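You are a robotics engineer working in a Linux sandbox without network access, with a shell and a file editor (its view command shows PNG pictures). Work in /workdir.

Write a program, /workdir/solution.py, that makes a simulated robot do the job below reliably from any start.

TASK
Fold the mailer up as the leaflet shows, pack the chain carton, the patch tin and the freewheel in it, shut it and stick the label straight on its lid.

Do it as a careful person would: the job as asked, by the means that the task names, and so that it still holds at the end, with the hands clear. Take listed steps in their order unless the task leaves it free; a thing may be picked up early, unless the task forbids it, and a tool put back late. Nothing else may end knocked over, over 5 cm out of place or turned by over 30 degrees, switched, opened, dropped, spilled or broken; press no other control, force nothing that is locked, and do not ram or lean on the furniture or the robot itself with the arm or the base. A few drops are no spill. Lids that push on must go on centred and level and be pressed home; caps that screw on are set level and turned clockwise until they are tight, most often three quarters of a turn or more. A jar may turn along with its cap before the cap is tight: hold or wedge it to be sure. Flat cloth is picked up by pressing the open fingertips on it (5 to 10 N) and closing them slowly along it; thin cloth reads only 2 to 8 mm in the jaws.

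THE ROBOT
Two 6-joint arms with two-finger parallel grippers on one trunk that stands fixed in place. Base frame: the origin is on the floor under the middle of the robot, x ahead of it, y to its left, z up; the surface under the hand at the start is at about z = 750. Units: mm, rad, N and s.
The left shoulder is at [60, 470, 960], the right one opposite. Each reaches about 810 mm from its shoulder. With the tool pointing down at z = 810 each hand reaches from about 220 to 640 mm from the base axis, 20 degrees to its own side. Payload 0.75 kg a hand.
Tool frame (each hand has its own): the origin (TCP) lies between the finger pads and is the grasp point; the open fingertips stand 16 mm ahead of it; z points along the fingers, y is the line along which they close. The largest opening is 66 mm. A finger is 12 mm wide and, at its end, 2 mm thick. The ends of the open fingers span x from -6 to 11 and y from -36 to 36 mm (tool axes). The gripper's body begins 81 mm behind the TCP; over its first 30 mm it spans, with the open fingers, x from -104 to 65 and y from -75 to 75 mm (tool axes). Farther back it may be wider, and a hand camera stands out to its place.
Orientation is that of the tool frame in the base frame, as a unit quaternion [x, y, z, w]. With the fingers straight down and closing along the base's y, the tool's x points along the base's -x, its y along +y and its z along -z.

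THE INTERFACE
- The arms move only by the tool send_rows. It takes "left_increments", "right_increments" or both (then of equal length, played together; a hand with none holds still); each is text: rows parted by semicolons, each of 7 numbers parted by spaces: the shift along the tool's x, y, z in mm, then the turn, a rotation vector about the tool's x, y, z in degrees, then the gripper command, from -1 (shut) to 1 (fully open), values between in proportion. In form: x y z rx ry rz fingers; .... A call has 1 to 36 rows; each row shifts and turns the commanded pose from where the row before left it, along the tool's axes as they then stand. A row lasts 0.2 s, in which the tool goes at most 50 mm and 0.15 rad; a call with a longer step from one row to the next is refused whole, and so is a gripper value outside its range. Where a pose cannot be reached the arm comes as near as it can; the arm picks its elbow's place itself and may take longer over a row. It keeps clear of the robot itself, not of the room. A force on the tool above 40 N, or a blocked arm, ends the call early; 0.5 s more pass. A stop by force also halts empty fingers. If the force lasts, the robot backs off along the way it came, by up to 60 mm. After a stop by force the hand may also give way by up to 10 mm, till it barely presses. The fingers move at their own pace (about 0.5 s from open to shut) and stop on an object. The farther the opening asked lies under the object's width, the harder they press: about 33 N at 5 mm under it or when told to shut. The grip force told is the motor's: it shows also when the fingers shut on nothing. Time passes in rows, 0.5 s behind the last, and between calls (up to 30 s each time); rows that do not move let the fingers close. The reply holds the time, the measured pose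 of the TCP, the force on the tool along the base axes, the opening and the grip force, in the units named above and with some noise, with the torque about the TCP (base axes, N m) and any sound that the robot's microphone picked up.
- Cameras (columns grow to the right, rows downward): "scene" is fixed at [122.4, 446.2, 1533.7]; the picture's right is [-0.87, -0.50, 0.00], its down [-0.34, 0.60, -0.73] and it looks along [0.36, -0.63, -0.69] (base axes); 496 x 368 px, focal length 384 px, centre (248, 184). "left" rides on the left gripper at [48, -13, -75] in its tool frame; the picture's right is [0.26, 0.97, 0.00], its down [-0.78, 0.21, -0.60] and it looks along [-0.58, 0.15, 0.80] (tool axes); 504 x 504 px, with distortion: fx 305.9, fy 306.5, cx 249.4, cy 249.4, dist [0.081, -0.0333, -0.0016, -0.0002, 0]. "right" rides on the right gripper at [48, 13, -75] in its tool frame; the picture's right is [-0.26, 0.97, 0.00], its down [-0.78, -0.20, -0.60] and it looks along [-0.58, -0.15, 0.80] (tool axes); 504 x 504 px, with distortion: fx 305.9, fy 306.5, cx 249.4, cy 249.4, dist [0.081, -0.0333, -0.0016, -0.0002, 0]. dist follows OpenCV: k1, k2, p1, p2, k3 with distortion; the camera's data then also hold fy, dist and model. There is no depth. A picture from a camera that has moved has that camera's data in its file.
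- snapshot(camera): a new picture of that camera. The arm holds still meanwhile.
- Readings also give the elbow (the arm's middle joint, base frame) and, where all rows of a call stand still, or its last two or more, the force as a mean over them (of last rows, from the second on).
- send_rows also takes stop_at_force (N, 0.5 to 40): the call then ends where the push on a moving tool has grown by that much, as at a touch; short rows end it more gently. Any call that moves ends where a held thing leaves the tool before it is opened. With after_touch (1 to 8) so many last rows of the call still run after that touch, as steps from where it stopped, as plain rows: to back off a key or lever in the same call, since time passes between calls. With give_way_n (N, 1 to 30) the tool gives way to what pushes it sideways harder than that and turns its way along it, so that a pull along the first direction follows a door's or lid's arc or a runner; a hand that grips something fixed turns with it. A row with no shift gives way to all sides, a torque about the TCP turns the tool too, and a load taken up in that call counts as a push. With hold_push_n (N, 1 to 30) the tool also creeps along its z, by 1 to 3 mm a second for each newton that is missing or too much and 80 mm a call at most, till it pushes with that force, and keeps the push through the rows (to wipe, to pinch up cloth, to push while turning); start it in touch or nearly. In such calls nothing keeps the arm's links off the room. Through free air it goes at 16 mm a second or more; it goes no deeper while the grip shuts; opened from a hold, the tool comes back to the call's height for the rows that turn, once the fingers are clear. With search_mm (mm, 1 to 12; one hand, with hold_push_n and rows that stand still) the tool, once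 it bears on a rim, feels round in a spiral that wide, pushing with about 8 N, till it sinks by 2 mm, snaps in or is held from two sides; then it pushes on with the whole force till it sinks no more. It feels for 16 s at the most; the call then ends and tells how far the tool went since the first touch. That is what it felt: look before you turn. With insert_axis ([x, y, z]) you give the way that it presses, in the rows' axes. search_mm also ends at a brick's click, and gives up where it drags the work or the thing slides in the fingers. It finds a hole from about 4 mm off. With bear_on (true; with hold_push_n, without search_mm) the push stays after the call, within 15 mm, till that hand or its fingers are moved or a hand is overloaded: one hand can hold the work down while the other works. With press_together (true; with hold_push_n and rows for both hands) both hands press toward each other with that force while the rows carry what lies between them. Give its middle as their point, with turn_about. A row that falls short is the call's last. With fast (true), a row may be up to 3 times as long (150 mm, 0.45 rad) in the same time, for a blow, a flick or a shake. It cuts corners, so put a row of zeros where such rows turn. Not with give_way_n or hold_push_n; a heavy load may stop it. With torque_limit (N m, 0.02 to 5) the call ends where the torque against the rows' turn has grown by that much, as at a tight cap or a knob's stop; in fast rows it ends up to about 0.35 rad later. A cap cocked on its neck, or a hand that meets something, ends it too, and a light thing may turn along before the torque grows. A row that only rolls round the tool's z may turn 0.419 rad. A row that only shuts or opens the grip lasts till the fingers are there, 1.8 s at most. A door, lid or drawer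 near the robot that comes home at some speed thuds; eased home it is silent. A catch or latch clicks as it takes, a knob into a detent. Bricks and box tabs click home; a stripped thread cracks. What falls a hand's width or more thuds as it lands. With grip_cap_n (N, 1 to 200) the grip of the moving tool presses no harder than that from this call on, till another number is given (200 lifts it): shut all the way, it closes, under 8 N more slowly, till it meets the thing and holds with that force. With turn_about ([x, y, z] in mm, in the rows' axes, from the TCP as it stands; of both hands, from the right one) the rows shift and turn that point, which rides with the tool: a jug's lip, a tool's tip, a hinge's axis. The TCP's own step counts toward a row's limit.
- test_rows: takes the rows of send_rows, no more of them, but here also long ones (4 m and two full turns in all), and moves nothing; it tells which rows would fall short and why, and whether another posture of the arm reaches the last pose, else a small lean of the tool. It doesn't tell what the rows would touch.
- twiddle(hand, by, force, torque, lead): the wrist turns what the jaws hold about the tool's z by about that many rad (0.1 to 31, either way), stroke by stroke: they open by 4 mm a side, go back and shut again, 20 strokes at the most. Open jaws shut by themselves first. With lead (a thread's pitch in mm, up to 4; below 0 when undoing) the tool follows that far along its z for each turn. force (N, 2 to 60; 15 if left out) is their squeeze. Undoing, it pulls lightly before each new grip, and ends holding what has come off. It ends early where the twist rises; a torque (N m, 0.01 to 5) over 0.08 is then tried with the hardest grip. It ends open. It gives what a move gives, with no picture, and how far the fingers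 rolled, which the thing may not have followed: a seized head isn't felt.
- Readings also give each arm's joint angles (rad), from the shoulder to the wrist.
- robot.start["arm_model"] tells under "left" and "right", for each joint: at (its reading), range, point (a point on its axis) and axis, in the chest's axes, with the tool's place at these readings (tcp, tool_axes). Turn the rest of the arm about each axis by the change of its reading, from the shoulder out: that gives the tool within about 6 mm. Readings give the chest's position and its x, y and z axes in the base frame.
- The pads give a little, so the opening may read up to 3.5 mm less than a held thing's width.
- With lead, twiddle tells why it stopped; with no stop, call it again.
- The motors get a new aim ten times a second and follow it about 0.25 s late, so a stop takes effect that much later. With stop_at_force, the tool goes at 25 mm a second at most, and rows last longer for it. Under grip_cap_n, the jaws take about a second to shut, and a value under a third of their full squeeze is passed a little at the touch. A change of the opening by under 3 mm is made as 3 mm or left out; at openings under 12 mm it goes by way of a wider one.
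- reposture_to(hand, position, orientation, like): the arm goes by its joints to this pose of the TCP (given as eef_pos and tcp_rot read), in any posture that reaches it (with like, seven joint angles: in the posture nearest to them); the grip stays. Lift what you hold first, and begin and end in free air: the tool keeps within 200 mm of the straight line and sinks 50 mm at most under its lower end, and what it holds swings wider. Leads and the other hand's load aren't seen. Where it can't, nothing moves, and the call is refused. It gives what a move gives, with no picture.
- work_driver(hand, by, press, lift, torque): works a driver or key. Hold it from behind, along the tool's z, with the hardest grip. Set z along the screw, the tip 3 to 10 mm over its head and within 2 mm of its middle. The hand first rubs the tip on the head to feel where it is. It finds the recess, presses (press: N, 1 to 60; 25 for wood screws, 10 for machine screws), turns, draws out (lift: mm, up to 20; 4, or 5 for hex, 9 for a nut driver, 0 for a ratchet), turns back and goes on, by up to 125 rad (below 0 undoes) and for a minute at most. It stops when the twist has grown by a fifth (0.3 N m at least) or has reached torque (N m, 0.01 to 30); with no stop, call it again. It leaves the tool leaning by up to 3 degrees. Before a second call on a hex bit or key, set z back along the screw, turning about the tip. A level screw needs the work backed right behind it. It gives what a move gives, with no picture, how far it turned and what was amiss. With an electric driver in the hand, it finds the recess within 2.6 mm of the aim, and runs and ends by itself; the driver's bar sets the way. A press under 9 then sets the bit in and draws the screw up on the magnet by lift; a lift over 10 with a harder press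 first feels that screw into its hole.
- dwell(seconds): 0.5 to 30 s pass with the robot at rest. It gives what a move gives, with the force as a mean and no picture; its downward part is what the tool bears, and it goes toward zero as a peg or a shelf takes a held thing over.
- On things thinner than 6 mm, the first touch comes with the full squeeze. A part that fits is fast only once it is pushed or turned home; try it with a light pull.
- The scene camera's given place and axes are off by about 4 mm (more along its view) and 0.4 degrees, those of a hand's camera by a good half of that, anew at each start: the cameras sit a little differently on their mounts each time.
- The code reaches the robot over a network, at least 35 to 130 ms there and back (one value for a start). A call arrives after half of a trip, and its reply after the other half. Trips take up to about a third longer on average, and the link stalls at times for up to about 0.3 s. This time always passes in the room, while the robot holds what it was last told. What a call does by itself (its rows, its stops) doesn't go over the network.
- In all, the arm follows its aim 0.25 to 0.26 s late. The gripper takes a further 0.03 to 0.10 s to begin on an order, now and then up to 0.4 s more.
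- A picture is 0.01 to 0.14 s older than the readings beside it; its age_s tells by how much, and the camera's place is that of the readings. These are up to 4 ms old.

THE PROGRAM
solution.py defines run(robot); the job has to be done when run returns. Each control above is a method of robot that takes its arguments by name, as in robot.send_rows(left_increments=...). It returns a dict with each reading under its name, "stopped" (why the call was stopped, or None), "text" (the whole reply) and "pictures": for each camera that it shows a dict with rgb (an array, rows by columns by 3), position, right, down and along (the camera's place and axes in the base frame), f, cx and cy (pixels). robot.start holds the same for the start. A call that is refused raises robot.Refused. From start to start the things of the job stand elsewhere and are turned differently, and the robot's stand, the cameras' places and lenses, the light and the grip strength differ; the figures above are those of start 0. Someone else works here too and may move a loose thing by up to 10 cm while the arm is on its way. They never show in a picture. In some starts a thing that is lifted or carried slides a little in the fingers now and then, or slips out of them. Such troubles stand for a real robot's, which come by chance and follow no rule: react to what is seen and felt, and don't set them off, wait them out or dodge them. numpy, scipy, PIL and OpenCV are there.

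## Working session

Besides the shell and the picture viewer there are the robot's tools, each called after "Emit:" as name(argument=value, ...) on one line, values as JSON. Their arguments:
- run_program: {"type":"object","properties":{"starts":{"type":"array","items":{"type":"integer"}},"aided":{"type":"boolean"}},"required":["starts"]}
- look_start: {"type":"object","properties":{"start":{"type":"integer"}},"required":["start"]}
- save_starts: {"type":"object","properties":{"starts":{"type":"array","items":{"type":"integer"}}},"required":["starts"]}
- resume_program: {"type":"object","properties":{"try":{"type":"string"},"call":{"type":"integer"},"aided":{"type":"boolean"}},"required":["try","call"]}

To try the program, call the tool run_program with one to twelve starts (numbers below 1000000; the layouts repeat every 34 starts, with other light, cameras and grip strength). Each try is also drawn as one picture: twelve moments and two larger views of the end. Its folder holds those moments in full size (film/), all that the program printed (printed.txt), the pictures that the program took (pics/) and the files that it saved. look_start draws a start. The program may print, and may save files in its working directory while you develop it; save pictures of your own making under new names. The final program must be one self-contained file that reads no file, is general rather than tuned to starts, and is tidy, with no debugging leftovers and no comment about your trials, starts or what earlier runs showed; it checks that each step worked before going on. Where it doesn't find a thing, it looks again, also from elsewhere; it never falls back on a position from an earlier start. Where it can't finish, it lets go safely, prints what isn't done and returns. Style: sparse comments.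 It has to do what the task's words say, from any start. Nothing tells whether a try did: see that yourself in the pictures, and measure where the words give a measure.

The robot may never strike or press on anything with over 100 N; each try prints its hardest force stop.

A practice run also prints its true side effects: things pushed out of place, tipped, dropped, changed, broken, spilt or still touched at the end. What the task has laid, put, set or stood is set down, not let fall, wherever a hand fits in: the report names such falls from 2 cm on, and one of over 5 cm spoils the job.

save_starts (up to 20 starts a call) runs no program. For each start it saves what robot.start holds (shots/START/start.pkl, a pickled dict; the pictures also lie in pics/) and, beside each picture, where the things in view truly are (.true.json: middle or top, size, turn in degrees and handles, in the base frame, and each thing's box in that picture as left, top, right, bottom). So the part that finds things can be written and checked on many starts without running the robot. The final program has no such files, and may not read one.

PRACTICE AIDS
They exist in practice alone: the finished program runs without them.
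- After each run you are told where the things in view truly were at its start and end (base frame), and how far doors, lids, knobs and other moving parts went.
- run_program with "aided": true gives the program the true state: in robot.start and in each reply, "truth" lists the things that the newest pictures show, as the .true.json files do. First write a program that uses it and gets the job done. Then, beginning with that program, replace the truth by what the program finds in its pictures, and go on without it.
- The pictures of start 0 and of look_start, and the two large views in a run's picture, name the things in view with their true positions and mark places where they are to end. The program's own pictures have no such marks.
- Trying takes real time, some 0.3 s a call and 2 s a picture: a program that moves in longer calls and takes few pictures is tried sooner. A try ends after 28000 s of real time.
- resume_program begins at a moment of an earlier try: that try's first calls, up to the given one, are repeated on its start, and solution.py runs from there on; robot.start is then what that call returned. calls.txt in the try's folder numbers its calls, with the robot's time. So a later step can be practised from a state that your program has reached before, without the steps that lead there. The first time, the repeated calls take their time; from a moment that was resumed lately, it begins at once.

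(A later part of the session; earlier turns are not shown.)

View /workdir/tmp/v369.png

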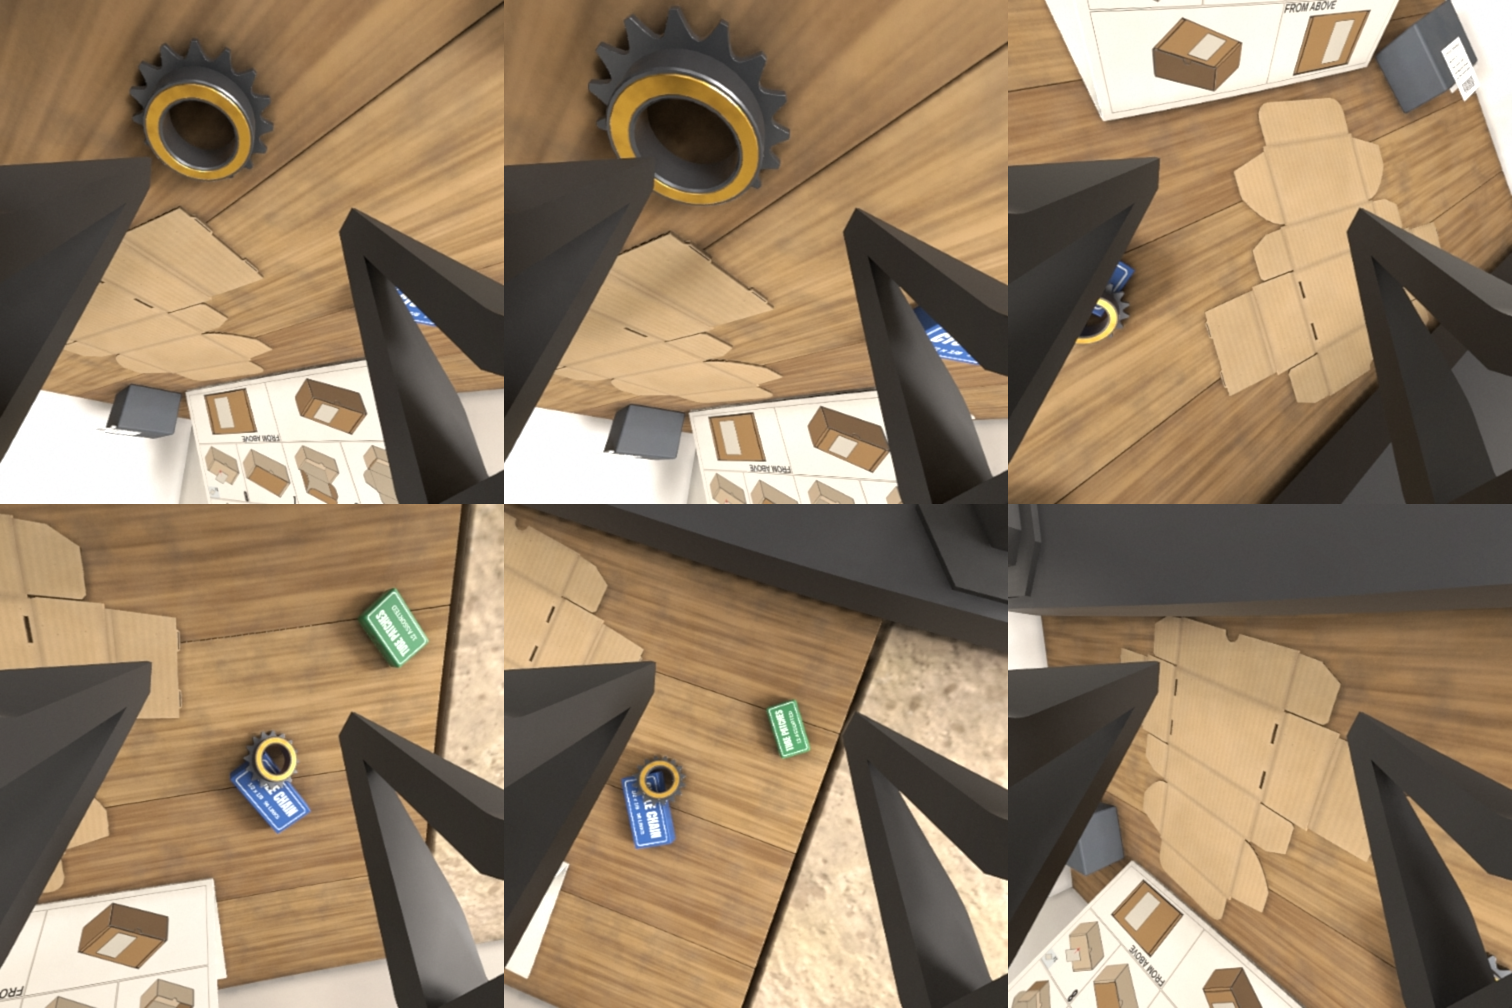

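```bash
cd /workdir && cat src/c_bot.py; sed -n 1,84p src/e_eye.py | cut -c1-150 | grep -v "^    '" 
```

```text
FINGER_SECTIONS = (0, (-5, 5), (0, 2)), (-16, (-11, 10), (1, 8)), (-78, (-34, 32), (6, 32))
FINGER = np.array([(x, y, z) for z, xs, ys in FINGER_SECTIONS for x in xs for y in ys], float)
FINGER_COLOUR = vec(42, 39, 35)
OPEN_FINGERS = np.vstack([(FINGER + 33 * EY) * [1, s, 1] for s in (-1, 1)])


def jaws(opening, push=None):
    return None, None, opening, push


def pushing(force):
    return None, None, None, force


# A way is a list of steps (point, orientation, opening, push); what a step leaves out stays as it is.
PAUSE, EASE = (None,), pushing(0 * EZ)


class View:
    """A picture together with the readings at its time."""

    def __init__(self, pic, arm=None):
        self.pic, self.arm = pic, arm
        if arm:
            self.pic = {**pic, 'rgb': pic['rgb'] * arm.balance}
            self.q, self.width = arm.q.copy(), arm.width
            p, R = camera_pose(pic)
            self.eye = arm.raw[1].T @ (p - arm.raw[0]) - TIP, arm.raw[1].T @ R

    @property
    def pose(self):
        if not self.arm:
            return camera_pose(self.pic)
        p, R = self.arm.true(self.q)[:2]
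        c, C = nudge(self.arm.eye, self.arm.mount)
        return p + R @ c, R @ C

    @cached_property
    def fingers(self):
        mask = np.zeros(self.pic['rgb'].shape[:2], np.uint8)
        for s in (-1, 1) if self.arm else ():
            px = project(self.pic, (FINGER + EY * self.width / 2) * [1, s, 1], self.eye)
            cv2.fillConvexPoly(mask, cv2.convexHull(px.astype(np.int32)), 1)
        return mask

    @cached_property
    def free(self):
        """Where the hand's own fingers don't hide the view."""
        return cv2.erode(np.pad(1 - self.fingers[2:-2, 2:-2], 2), np.ones((9, 9), np.uint8))

    def white_balance(self):
        """The gains that give the grey fingers their usual colour."""
        colours = self.pic['rgb'][cv2.erode(self.fingers, np.ones((15, 15), np.uint8)) > 0]
        return FINGER_COLOUR / colours[colours.sum(1) <= np.percentile(colours.sum(1), 60)].mean(0)

    @cached_property
    def logs(self):
        return np.log(cv2.GaussianBlur(self.pic['rgb'].astype(np.float32), (0, 0), .7) + 10)

    def flatten(self, image, points):
        """An image's values at a grid of points in the room; NaN where they aren't in view."""
        px = project(self.pic, points, self.pose)
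        return np.where(sample(self.free, px) > 0, sample(image.astype(np.float32), px), np.nan)


class Bot:
    def __init__(self, robot):
        self.robot, self.reply, self.clicks, self.busy = robot, robot.start, 0, HANDS
        self.arms = {h: Arm(h, robot.start) for h in HANDS}
        for h, arm in self.arms.items():
            view = View(robot.start['pictures'][h], arm)
            arm.eye, arm.balance = view.eye, view.white_balance()

    def update(self, reply):
        self.reply = reply
        self.clicks += ''.join(re.findall(r'heard:.*', reply.get('text', ''))).count('click')
        for arm in self.arms.values():
            arm.read(reply)

    def look(self, camera):
        return View(self.robot.snapshot(camera=camera)['pictures'][camera], self.arms.get(camera))

    def move(self, speed=25, turn=6.5, rest=0, options=None, **ways):
        """Play ways for one hand or both; speed is in mm and turn in degrees a row."""
        count = max(len(w) for w in ways.values())
        plans = {h: self.plan((*self.arms[h].aim, self.arms[h].opening, self.arms[h].push), way, count)
                 for h, way in ways.items()}
        steps = np.max([self.steps(plan, speed, turn) for plan in plans.values()], 0)
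        paths = {h: self.follow(self.arms[h], self.arms[h].goal, plan, steps) for h, plan in plans.items()}
        self.play({h: p + p[-1:] * rest for h, p in paths.items()}, options)

    def go(self, speed=40, turn=7.5, **ways):
        """A move that ends in free air."""
        self.move(speed, turn, 1, **ways)
        for h in ways:
            self.arms[h].trim(.7)

    def swing(self, **goals):
        """Go by the joints to the given angles."""
        paths = {}
        for h, stops in goals.items():
            arm = self.arms[h]
            q0, paths[h] = arm.goal, []
            for q1 in map(np.array, stops):
                paths[h] += [(q, arm.opening, 0 * EZ) for q in self.by_joints(arm, q0, q1)]
                q0 = q1
        count = max(len(p) for p in paths.values()) + 1
        self.play({h: p + p[-1:] * (count - len(p)) for h, p in paths.items()})

    def hop(self, height, avoid=None, **goals):
        """Go to poses by way of a height over the table, or higher to pass over the points to avoid."""
        paths = {}
        for h, (p, R, opening) in goals.items():
            arm = self.arms[h]
            for level in TABLE + np.arange(height, height + 151, 25):
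                over = np.r_[p[:2], max(p[2], level)]
                q = arm.posture(over, R)
                if q is None:
                    raise OutOfReach('the %s hand cannot reach %s' % (h, np.round(over)))
                rise, across = self.rise(arm, level), []
                lowest = min(over[2], max(arm.aim[0][2], level))
                for x in self.by_joints(arm, rise[-1][0], q):
                    at, axes = arm.true(x)[:2]
                    across.append((arm.ik(at + EZ * max(lowest - at[2], 0), axes, x)[0], opening, 0 * EZ))
                if avoid is None or min(gap(*arm.true(x)[:2], avoid) for x, _, _ in across) > 12:
                    break
            paths[h] = rise + across + self.line(arm, across[-1], [(p,)], 25)
        count = max(len(p) for p in paths.values()) + 1
        self.play({h: p + p[-1:] * (count - len(p)) for h, p in paths.items()})
        for h in goals:
            self.arms[h].trim(.7)

    def rise(self, arm, level):
        """Straight up, or somewhat towards the shoulder where the arm is stretched out."""
        p = arm.aim[0]
        for back in (0, 30, 60, 90):
            up = p + EZ * max(level - p[2], 0) + back * unit((arm.points[0] - p) * [1, 1, 0])
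            with suppress(Failed):
                return self.line(arm, (arm.goal, arm.opening, arm.push), [EASE, (up,)], 30)
        raise Failed('the %s hand cannot rise' % arm.name)

    def line(self, arm, first, way, speed):
        plan = self.plan((*arm.true(first[0])[:2], *first[1:]), way, len(way))
        return self.follow(arm, first[0], plan, self.steps(plan, speed, 7.5))

    @staticmethod
    def plan(first, way, count):
        plan = [first]
        for i in range(count):
            given = (*(way[i] if i < len(way) else PAUSE), None, None, None)
            plan.append(tuple(old if new is None else new for old, new in zip(plan[-1], given)))
        return plan

    @staticmethod
    def steps(plan, speed, turn):
        rows = [max(np.linalg.norm(p1 - p0) / speed, np.degrees(np.linalg.norm(logm(R1 @ R0.T))) / turn,
                    np.linalg.norm(f1 - f0) / 3) for (p0, R0, _, f0), (p1, R1, _, f1) in zip(plan, plan[1:])]
        return [max(1, int(np.ceil(n - .05))) for n in rows]

    @staticmethod
    def follow(arm, q, plan, steps):
        path, least = [], min(arm.margin(q) - .002, 0)
        for (p0, R0, w0, f0), (p1, R1, w1, f1), n in zip(plan, plan[1:], steps):
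            turn = logm(R1 @ R0.T)
            for f in np.arange(1, n + 1) / n:
                q, miss = arm.ik(p0 + (p1 - p0) * f, expm(turn * f) @ R0, q)
                q[5] -= np.clip(q[5] - np.clip(q[5], *arm.limits[5] + [.04, -.04]), -.12, .12)
                if miss > 1 or arm.margin(q) < least:
                    raise OutOfReach('the %s hand cannot reach %s' % (arm.name, np.round(p0 + (p1 - p0) * f)))
                path.append((q, w0 + (w1 - w0) * f, f0 + (f1 - f0) * f))
        return path

    @staticmethod
    def by_joints(arm, q0, q1):
        poses = [arm.fk(q0 + (q1 - q0) * f)[:2] for f in np.linspace(0, 1, 7)]
        n = int(6 * max(max(np.linalg.norm(b[0] - a[0]) / 45, np.linalg.norm(logm(b[1] @ a[1].T)) / .14)
                        for a, b in zip(poses, poses[1:]))) + 1
        return [q0 + (q1 - q0) * (i + 1) / n for i in range(n)]

    def play(self, paths, options=None):
        """Send the rows. After a jolt on a holding hand, or a row that falls a little short, the rest still runs."""
        self.busy = list(paths)
        holding = {h: (arm.goal, arm.opening, arm.push) for h, arm in self.arms.items() if h not in paths}
        while any(paths.values()):
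            rows = {h + '_increments': '; '.join(self.arms[h].row(*x) for x in p[:36]) for h, p in paths.items()}
            try:
                self.update(self.robot.send_rows(**rows, **(options or {})))
            except self.robot.Refused as refusal:
                for h in paths:
                    self.arms[h].stall()
                raise Failed(refusal)
            why, done = self.reply['stopped'], 36
            short = re.search(r'out of reach.*?row (\d+).*?short by ([\d.]+)', self.reply.get('text', ''))
            if why:
                jolted = [h for h in holding if re.search(r'%s hand\): the (force|held)' % h, why)]
                for h in [*paths, *jolted] if 'left the tool' in why else HANDS:
                    self.arms[h].settle()
                if not jolted and 'left the tool' not in why:
                    raise Failed(why)
                done = int(re.search(r'row (\d+)', why).group(1)) - len(jolted)
                paths = {**paths, **{h: [holding.pop(h)] * max(map(len, paths.values())) for h in jolted}}
            elif short:
                for h in paths:
                    self.arms[h].stall()
                if float(short.group(2)) > 6:
                    raise Failed('a hand is stopped short of its aim')
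                done = int(short.group(1))
            paths = {h: p[done:] for h, p in paths.items()}

    def aim_camera(self, hand, target, along, distance, heading):
        """The hand's pose from which its camera looks along a direction at a target."""
        c, C = self.arms[hand].eye
        R = frame(along, heading) @ C.T
        return target - unit(along) * distance - R @ c, R


def calibrate(shots, place):
    """Fit the arms' reading errors and the blank's place to camera poses (view, pose, weight) in the blank's frame."""
    arms = list(dict.fromkeys(view.arm for view, _, _ in shots))
    spread = np.r_[.025, .012, .012, .07, .04, .07, [2.0] * 3, [.004] * 3]
    floor = np.diag(vec(.4, .4, .4, .0012, .0012, .0012) ** 2)
    whiten = [np.linalg.cholesky(np.linalg.inv(np.linalg.inv(w) + floor)).T for _, _, w in shots]

    def adopt(x):
        for i, arm in enumerate(arms):
            arm.offset, arm.mount = (x[3 + 12 * i:15 + 12 * i] * spread).reshape(2, 6)
        return Place(*(place.xyt + x[:3] * [1, 1, .005]))

    def residuals(x):
        at, out = adopt(x), [x[3:]]
        for arm in arms:
            q = next(view.q for view, _, _ in shots if view.arm is arm)
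            out.append((arm.fk(q + arm.offset)[0] - arm.fk(q)[0]) / 6)
        for (view, (c, C), _), W in zip(shots, whiten):
            p, R = view.pose
            out.append(W @ np.r_[at.local(p) - c, logm(at.R.T @ R @ C.T)])
        return np.concatenate(out)

    return adopt(least_squares(residuals, np.zeros(3 + 12 * len(arms)), loss='soft_l1', f_scale=2.5).x)


def measure_blank(view, guess, reach, turn):
    """(view, camera pose in the blank's frame, weight) and the blank's rough place, or None if it isn't seen."""
    pose, home, best = view.pose, Place(0, 0, 0), None
    for place in search_blank(view.pic, pose, guess, reach, turn, 3):
        (c, C), weight, count, share = fit_camera(view.pic, (home(place.local(pose[0])), place.R.T @ pose[1]), home)
        if count > 70 and share > .55 and (not best or count > best[0]):
            best = count, (view, (home.local(c), C), weight), place
            if share > .75:
                break
    return best and best[1:]


def locate(shot):
    """The blank's place from one camera pose in its frame."""
    view, (c, C), _ = shot
    p, R = view.pose
    yaw = logm(R @ C.T)[2]
    return Place(*(p - expm(EZ * yaw) @ c)[:2], yaw)


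def grid(xs, ys):
    return np.stack(np.meshgrid(xs, ys), -1).astype(float)


def round_rectangle(length, width, *offsets):
    """Pairs of points along a rectangle, each offset outwards from it."""
    pairs = []
    for n, half in ((vec(1, 0), (length / 2, width / 2)), (vec(0, 1), (width / 2, length / 2))):
        for t in np.linspace(5 - half[1], half[1] - 5, int(half[1] / 3)):
            pairs += [[s * (n * (half[0] + d) + n[::-1] * t) for d in pair] for s in (-1, 1) for pair in offsets]
    return np.array(pairs)


def round_circle(*radii):
    return np.array([[r * vec(cosd(a), sind(a)) for r in pair] for a in range(0, 360, 10) for pair in radii])


def coloured(channel, least):
    def mask(logs):
        found = (logs[..., channel] - logs[..., 0] > least) & (logs.argmax(2) == channel)
        return cv2.morphologyEx(found.astype(np.uint8), cv2.MORPH_CLOSE, np.ones((11, 11), np.uint8))
    return mask


def brass(logs):
    return 2 * logs[..., 0] - logs[..., 2]


def white(logs):
    return 2.5 * logs[..., 2]


def bright(logs):
    return 2 * logs[..., 0]


def red(logs):
    return logs[..., 0]


# name: turns to try, then for finding and for fitting: what stands out, and pairs of points where it does and doesn't
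PATTERNS = {
                     red, round_rectangle(91, 42.6, (0, -3), (0, 3))),
                  red, round_rectangle(63, 32.8, (0, -3), (0, 3))),
                  brass, round_circle((23, 26.5), (19.5, 16))),
              bright, round_rectangle(85, 60, (-1.5, 1.5)))}


def match(view, image, pairs, plane, reach, turns, step):
    """How well a pattern fits at best in a plane (origin, axes), and its own origin and axes there."""
    k, m = int(reach / step), int(np.linalg.norm(pairs, axis=2).max() / step) + 1
    axis, size, (origin, R) = np.arange(-k - m, k + m + 1) * step, 2 * k + 1, plane
    flat = view.flatten(image, origin + grid(axis, axis) @ R[:, :2].T)
    best = -np.inf, None
    for turn in turns:
        score = np.zeros((size, size), np.float32)
        for (i, j), (a, b) in np.round(pairs @ rot(EZ, turn)[:2, :2].T / step).astype(int) + m:
            score += np.nan_to_num(np.clip(flat[j:j + size, i:i + size] - flat[b:b + size, a:a + size], -1, 1))
        j, i = np.unravel_index(cv2.GaussianBlur(score, (0, 0), 1).argmax(), score.shape)
        if score[j, i] / len(pairs) > best[0]:
            best = score[j, i] / len(pairs), (origin + R @ vec(i - k, j - k, 0) * step, R @ rot(EZ, turn))
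    return best


def find_in_plane(view, name, plane, reach):
    turns, coarse, outline, fine, lines = PATTERNS[name]
    score, plane = match(view, coarse(view.logs), outline, plane, reach, turns, 3)
    if score < .4:
        return 0, plane
    fit, plane = match(view, fine(view.logs), lines, plane, 10, np.arange(-12, 13) if turns[1:] else [0], .7)
    return score + fit, plane


def find_pattern(view, name, z, around, reach):
    """How well a thing whose top is at height z shows in a view, and its place."""
    score, (origin, R) = find_in_plane(view, name, (around((0, 0, z)), around.R), reach)
    return score, Place(*origin[:2], np.arctan2(R[1, 0], R[0, 0]))
```

```bash
cd /workdir && grep -v "send_rows$\|snapshot$" runs/172_start365/calls.txt runs/172_start368/calls.txt | head; ls runs/172_start365/film; head -c 600 runs/172_start365/pics/003_right.json; cat dev/mk.py; cat dev/dbg.py
```

```text
runs/172_start365/calls.txt:127 307.8 s dwell
runs/172_start365/calls.txt:147 367.2 s dwell
runs/172_start365/calls.txt:168 430.1 s dwell
runs/172_start365/calls.txt:177 475.7 s dwell
runs/172_start365/calls.txt:187 521.2 s dwell
runs/172_start365/calls.txt:197 566.9 s dwell
runs/172_start365/calls.txt:213 622.9 s dwell
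runs/172_start365/calls.txt:223 660.7 s dwell
runs/172_start365/calls.txt:227 677.1 s dwell
runs/172_start365/calls.txt:247 732.0 s dwell
00_0s.png
01_51s.png
02_95s.png
03_158s.png
04_234s.png
05_335s.png
06_476s.png
07_669s.png
08_881s.png
09_1087s.png
10_1274s.png
11_1428s.png
{"position": [283.3, -359.6, 1073.4], "right": [0.5566, 0.6435, 0.5255], "down": [0.7813, -0.6205, -0.0676], "along": [0.2825, 0.4481, -0.8481], "f": 305.9, "cx": 249.4, "cy": 249.4, "fy": 306.5, "dist": [0.081, -0.0333, -0.0016, -0.0002, 0], "model": "radial", "age_s": 0.033}import sys,glob,pickle,base64,py_compile,zlib
# mk.py exp.py [run call]
s=''.join(open(f).read() for f in sorted(glob.glob('/workdir/src/*.py')))+open('/workdir/dev/dbg.py').read()
if len(sys.argv)>2:
    run=glob.glob('/workdir/runs/'+(sys.argv[2] if '_' in sys.argv[2] else '%03d_*'%int(sys.argv[2])))[0]; n=int(sys.argv[3])
    st,states=pickle.load(open(run+'/states.pkl','rb'))
    R=dict(states[n],n=n,start=st)
    s=s.replace('RESUME=None','import zlib\nRESUME=pickle.loads(zlib.decompress(base64.b64decode(%r)))'%base64.b64encode(zlib.compress(pickle.dumps(R))))
    print(run.split('/')[-1],n)
s+=open(sys.argv[1]).read()
open('/workdir/solution.py','w').write(s); py_compile.compile('/workdir/solution.py',doraise=True)


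import pickle, base64, copy, re
CHECK=False
np.set_printoptions(suppress=True, precision=1, linewidth=220)
RESUME=None
import builtins
NOTES=[]
def print(*a,**k):
    t=' '.join(map(str,a)); NOTES.append(t)
    if DRY or t.startswith(('FAILED','END','!!')): builtins.print(t[:300])
DRY=False; QUIET=(); PEEK=()
def pk(v): return ('N',tuple(v)) if isinstance(v,Pinch) else ('P',v.xyt) if isinstance(v,Place) else {k:pk(x) for k,x in v.items()} if isinstance(v,dict) else v
def unpk(v): return Pinch(*v[1]) if isinstance(v,tuple) and len(v)==2 and isinstance(v[0],str) and v[0]=='N' else Place(*v[1]) if isinstance(v,tuple) and len(v)==2 and isinstance(v[0],str) and v[0]=='P' else {k:unpk(x) for k,x in v.items()} if isinstance(v,dict) else v
class Log:
    def __init__(s, robot):
        s.r=robot; s.start=robot.start; s.Refused=robot.Refused; s.T={}; s.n=0; s.states={}; s.b=None; s.V={}; s.log=[]
        if RESUME:
            s.n=RESUME['n']; s.start=RESUME['start']; s.T=RESUME['T']
            for p in s.start['pictures'].values(): p.setdefault('rgb',np.full((504,504,3),40,np.uint8))
        s.see(robot.start); s.log.append((s.n,'start',{},robot.start))
    def see(s,r):
        for t in r.get('truth',[]): s.T[t['name']]=t
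        s.fresh={t['name'] for t in r.get('truth',[])}
    def __getattr__(s, n):
        def f(**k):
            if n=='send_rows' and CHECK:
                t=s.r.test_rows(**{a:v for a,v in k.items() if a.endswith('increments')})['text']; s.n+=1
                if 'every row' not in t: print('!!',s.n+1,re.sub(r'(row \d+), [\d, ]*',r'\1.. ',t)[:170])
            r=getattr(s.r,n)(**k); s.n+=1; s.log.append((s.n,n,k,r if n=='snapshot' else {a:v for a,v in r.items() if a!='pictures'})); s.see(r); s.keep(); return r
        return f
    def keep(s):
        if s.b: s.states[s.n]=copy.deepcopy(dict(arms={h:vars(a) for h,a in s.b.arms.items()},V=s.V,T=s.T,mem={k:pk(v) for k,v in vars(s.b).items() if k not in ('robot','reply','arms')}))
    def save(s):
        st=dict(s.start); st['pictures']={c:{k:v for k,v in p.items() if k!='rgb'} for c,p in st['pictures'].items()}
        open('notes.txt','w').write('\n'.join(NOTES)+'\n')
        pickle.dump(s.log,open('log.pkl','wb')); pickle.dump((st,s.states),open('states.pkl','wb'))
    def place(s):
        m=s.T['mailer']; return Place(m['centre'][0],m['centre'][1],np.radians(m['yaw']))
    def angles(s):
        ab=lambda n:''.join(w[0] for w in n.split()[1:]).upper()
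        m=s.T['mailer']
        return '[%d %d %d y%d t%d] '%(*m['centre'],m['yaw'],m['tilt'])+' '.join('%s%d'%(ab(n),round(t['now'])) for n,t in sorted(s.T.items()) if 'now' in t and abs(t['now'])>1.5 and n in s.fresh)
def side(b,s='right'):
    T=b.robot.T; a=[T['mailer %s %s'%(s,x)]['now'] for x in ('outer wall','wall top','inner wall')]; c=np.cumsum(a)
    print('   tab u%.1f z%.1f'%(93.3+cosd(c)@[63,6.8,64.3],1.3+sind(c)@[63,6.8,64.3]))
def say(b,place,tag='',hands=HANDS):
    o='%d %s'%(b.robot.n,tag)
    for h in hands:
        a=b.arms[h]; o+=' %s %s e%s F%s w%.0f'%(h[0],place.local(a.pose[0]),(a.pose[0]-a.aim[0])@place.R,np.round(np.array(b.reply[h+'_force'])@place.R).astype(int),a.width)
    print(o,b.robot.angles() if 'mailer' in b.robot.T else '',' '.join(l[:70] for l in b.reply['text'].split('\n') if not l.startswith(('left','right','chest','clock'))))
def guarded(f):
    def run(robot):
        raw=robot.start; robot=Log(robot); b=robot.b=Dev(robot)
        if RESUME:
            for h,a in b.arms.items(): vars(a).update({k:v for k,v in RESUME['arms'][h].items() if k!='eye'})
            robot.V=RESUME['V']; vars(b).update(unpk(RESUME.get('mem',{})))
            if 'left_eef_pos' in raw: b.update(raw)
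        try: f(b,robot,robot.V)
        except Failed as e:
            import traceback; print('FAILED',robot.n,e,[f.name for f in traceback.extract_tb(e.__traceback__)][2:5])
        finally: print('END',robot.n,b.reply['clock'],robot.angles() if 'mailer' in robot.T else ''); robot.save()
    return run
NAMES={n:('mailer '+{'front':'front wall','back':'back wall','lid':'lid','flap':'tuck flap'}.get(n,n.replace('outer','outer wall').replace('inner','inner wall').replace('top','wall top').replace('wing','lid wing'))) for n in PANELS if n!='base'}
AB={n:''.join(w[0] for w in n.split()).upper() if ' ' in n else {'front':'F','back':'B','lid':'LID','flap':'FLAP'}.get(n) for n in PANELS}
AB.update({h+' '+e+' ear':h[0].upper()+e[0].upper() for h in HANDS for e in ('front','back')})
class Dev(Job):
    last='left'
    def note(s,tag,hands=None):
        s.robot.keep()
        if tag.startswith('!!'): print('!!',s.robot.n,tag[3:230]); return
        if not DRY and (tag not in QUIET) and s.box:
            if tag in PEEK: s.look(s.last)
            say(s,s.box,tag,[h for h in HANDS if h==s.last] if hands is None else hands)
            if tag in ('squeezed','low','push') and 'mailer' in s.robot.T: side(s,s.last)
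    def do(s,side,*a,**k):
        s.last=HAND[side]; Folder.do(s,side,*a,**k)
    def roll_side(s,x):
        if DRY: s.folds.update({HAND[x]+' '+n:0 for n in ('outer','top','inner')})
        Job.roll_side(s,x)
        if DRY: s.clicks=2
    def gauge(s,*a):
        Job.gauge(s,*a)
        if 'mailer' in s.robot.T:
            s.robot.V['d']=s.box.xyt-s.robot.place().xyt; print('cal',s.robot.V['d']*[1,1,57.3])
    def survey(s):
        v=Job.survey(s); print(s.robot.n,'survey',{n[:5]:(*p.xyt[:2].astype(int).tolist(),int(p.xyt[2]*57.3)) for n,p in s.items.items()}); return v
    def sense(s,*sides,**k):
        if DRY:
            s.stand_by(*sides,height=k.get('height',150)); s.swing(**{HAND[x]:[SECOND_VIEW,STAND_BY] for x in sides}); return []
        prior=s.box.xyt,dict(s.folds); s.score=0; s.views=0
        try: return Job.sense(s,*sides,**k)
        finally:
            s.robot.V.setdefault('senses',[]).append((s.robot.n,s.views,*prior))
            o=''
            if 'mailer' in s.robot.T:
                s.look('scene'); e=(s.box.xyt-here(s).xyt)*[1,1,57.3]
                o='err %s '%e+' '.join('%s%+d'%(AB[n],s.folds[n]-s.robot.T[t]['now']) for n,t in NAMES.items() if t in s.robot.fresh and abs(s.folds[n]-s.robot.T[t]['now'])>5)
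            s.note('== t%d v%d s%.2f %s |'%(s.reply['clock'],s.views,s.score,o),[])
def here(b):
    t=b.robot.place().xyt; return Place(*(t+b.robot.V.get('d',0)))
def item(b,n):
    t=b.robot.T[n]; return Place(*t['centre'][:2],np.radians(t['yaw']))
def inbox(b):
    for n in ITEMS:
        t=b.robot.T[n]; print('  ',n,b.box.local(vec(*t['centre'])),t['yaw']+90,t['tilt'],n in b.robot.fresh)
TRAY={'front':90,'back':90,**{h+' '+n:a for h in HANDS for n,a in (('outer',90),('top',86),('inner',94),('front ear',90),('back ear',90))}}
```

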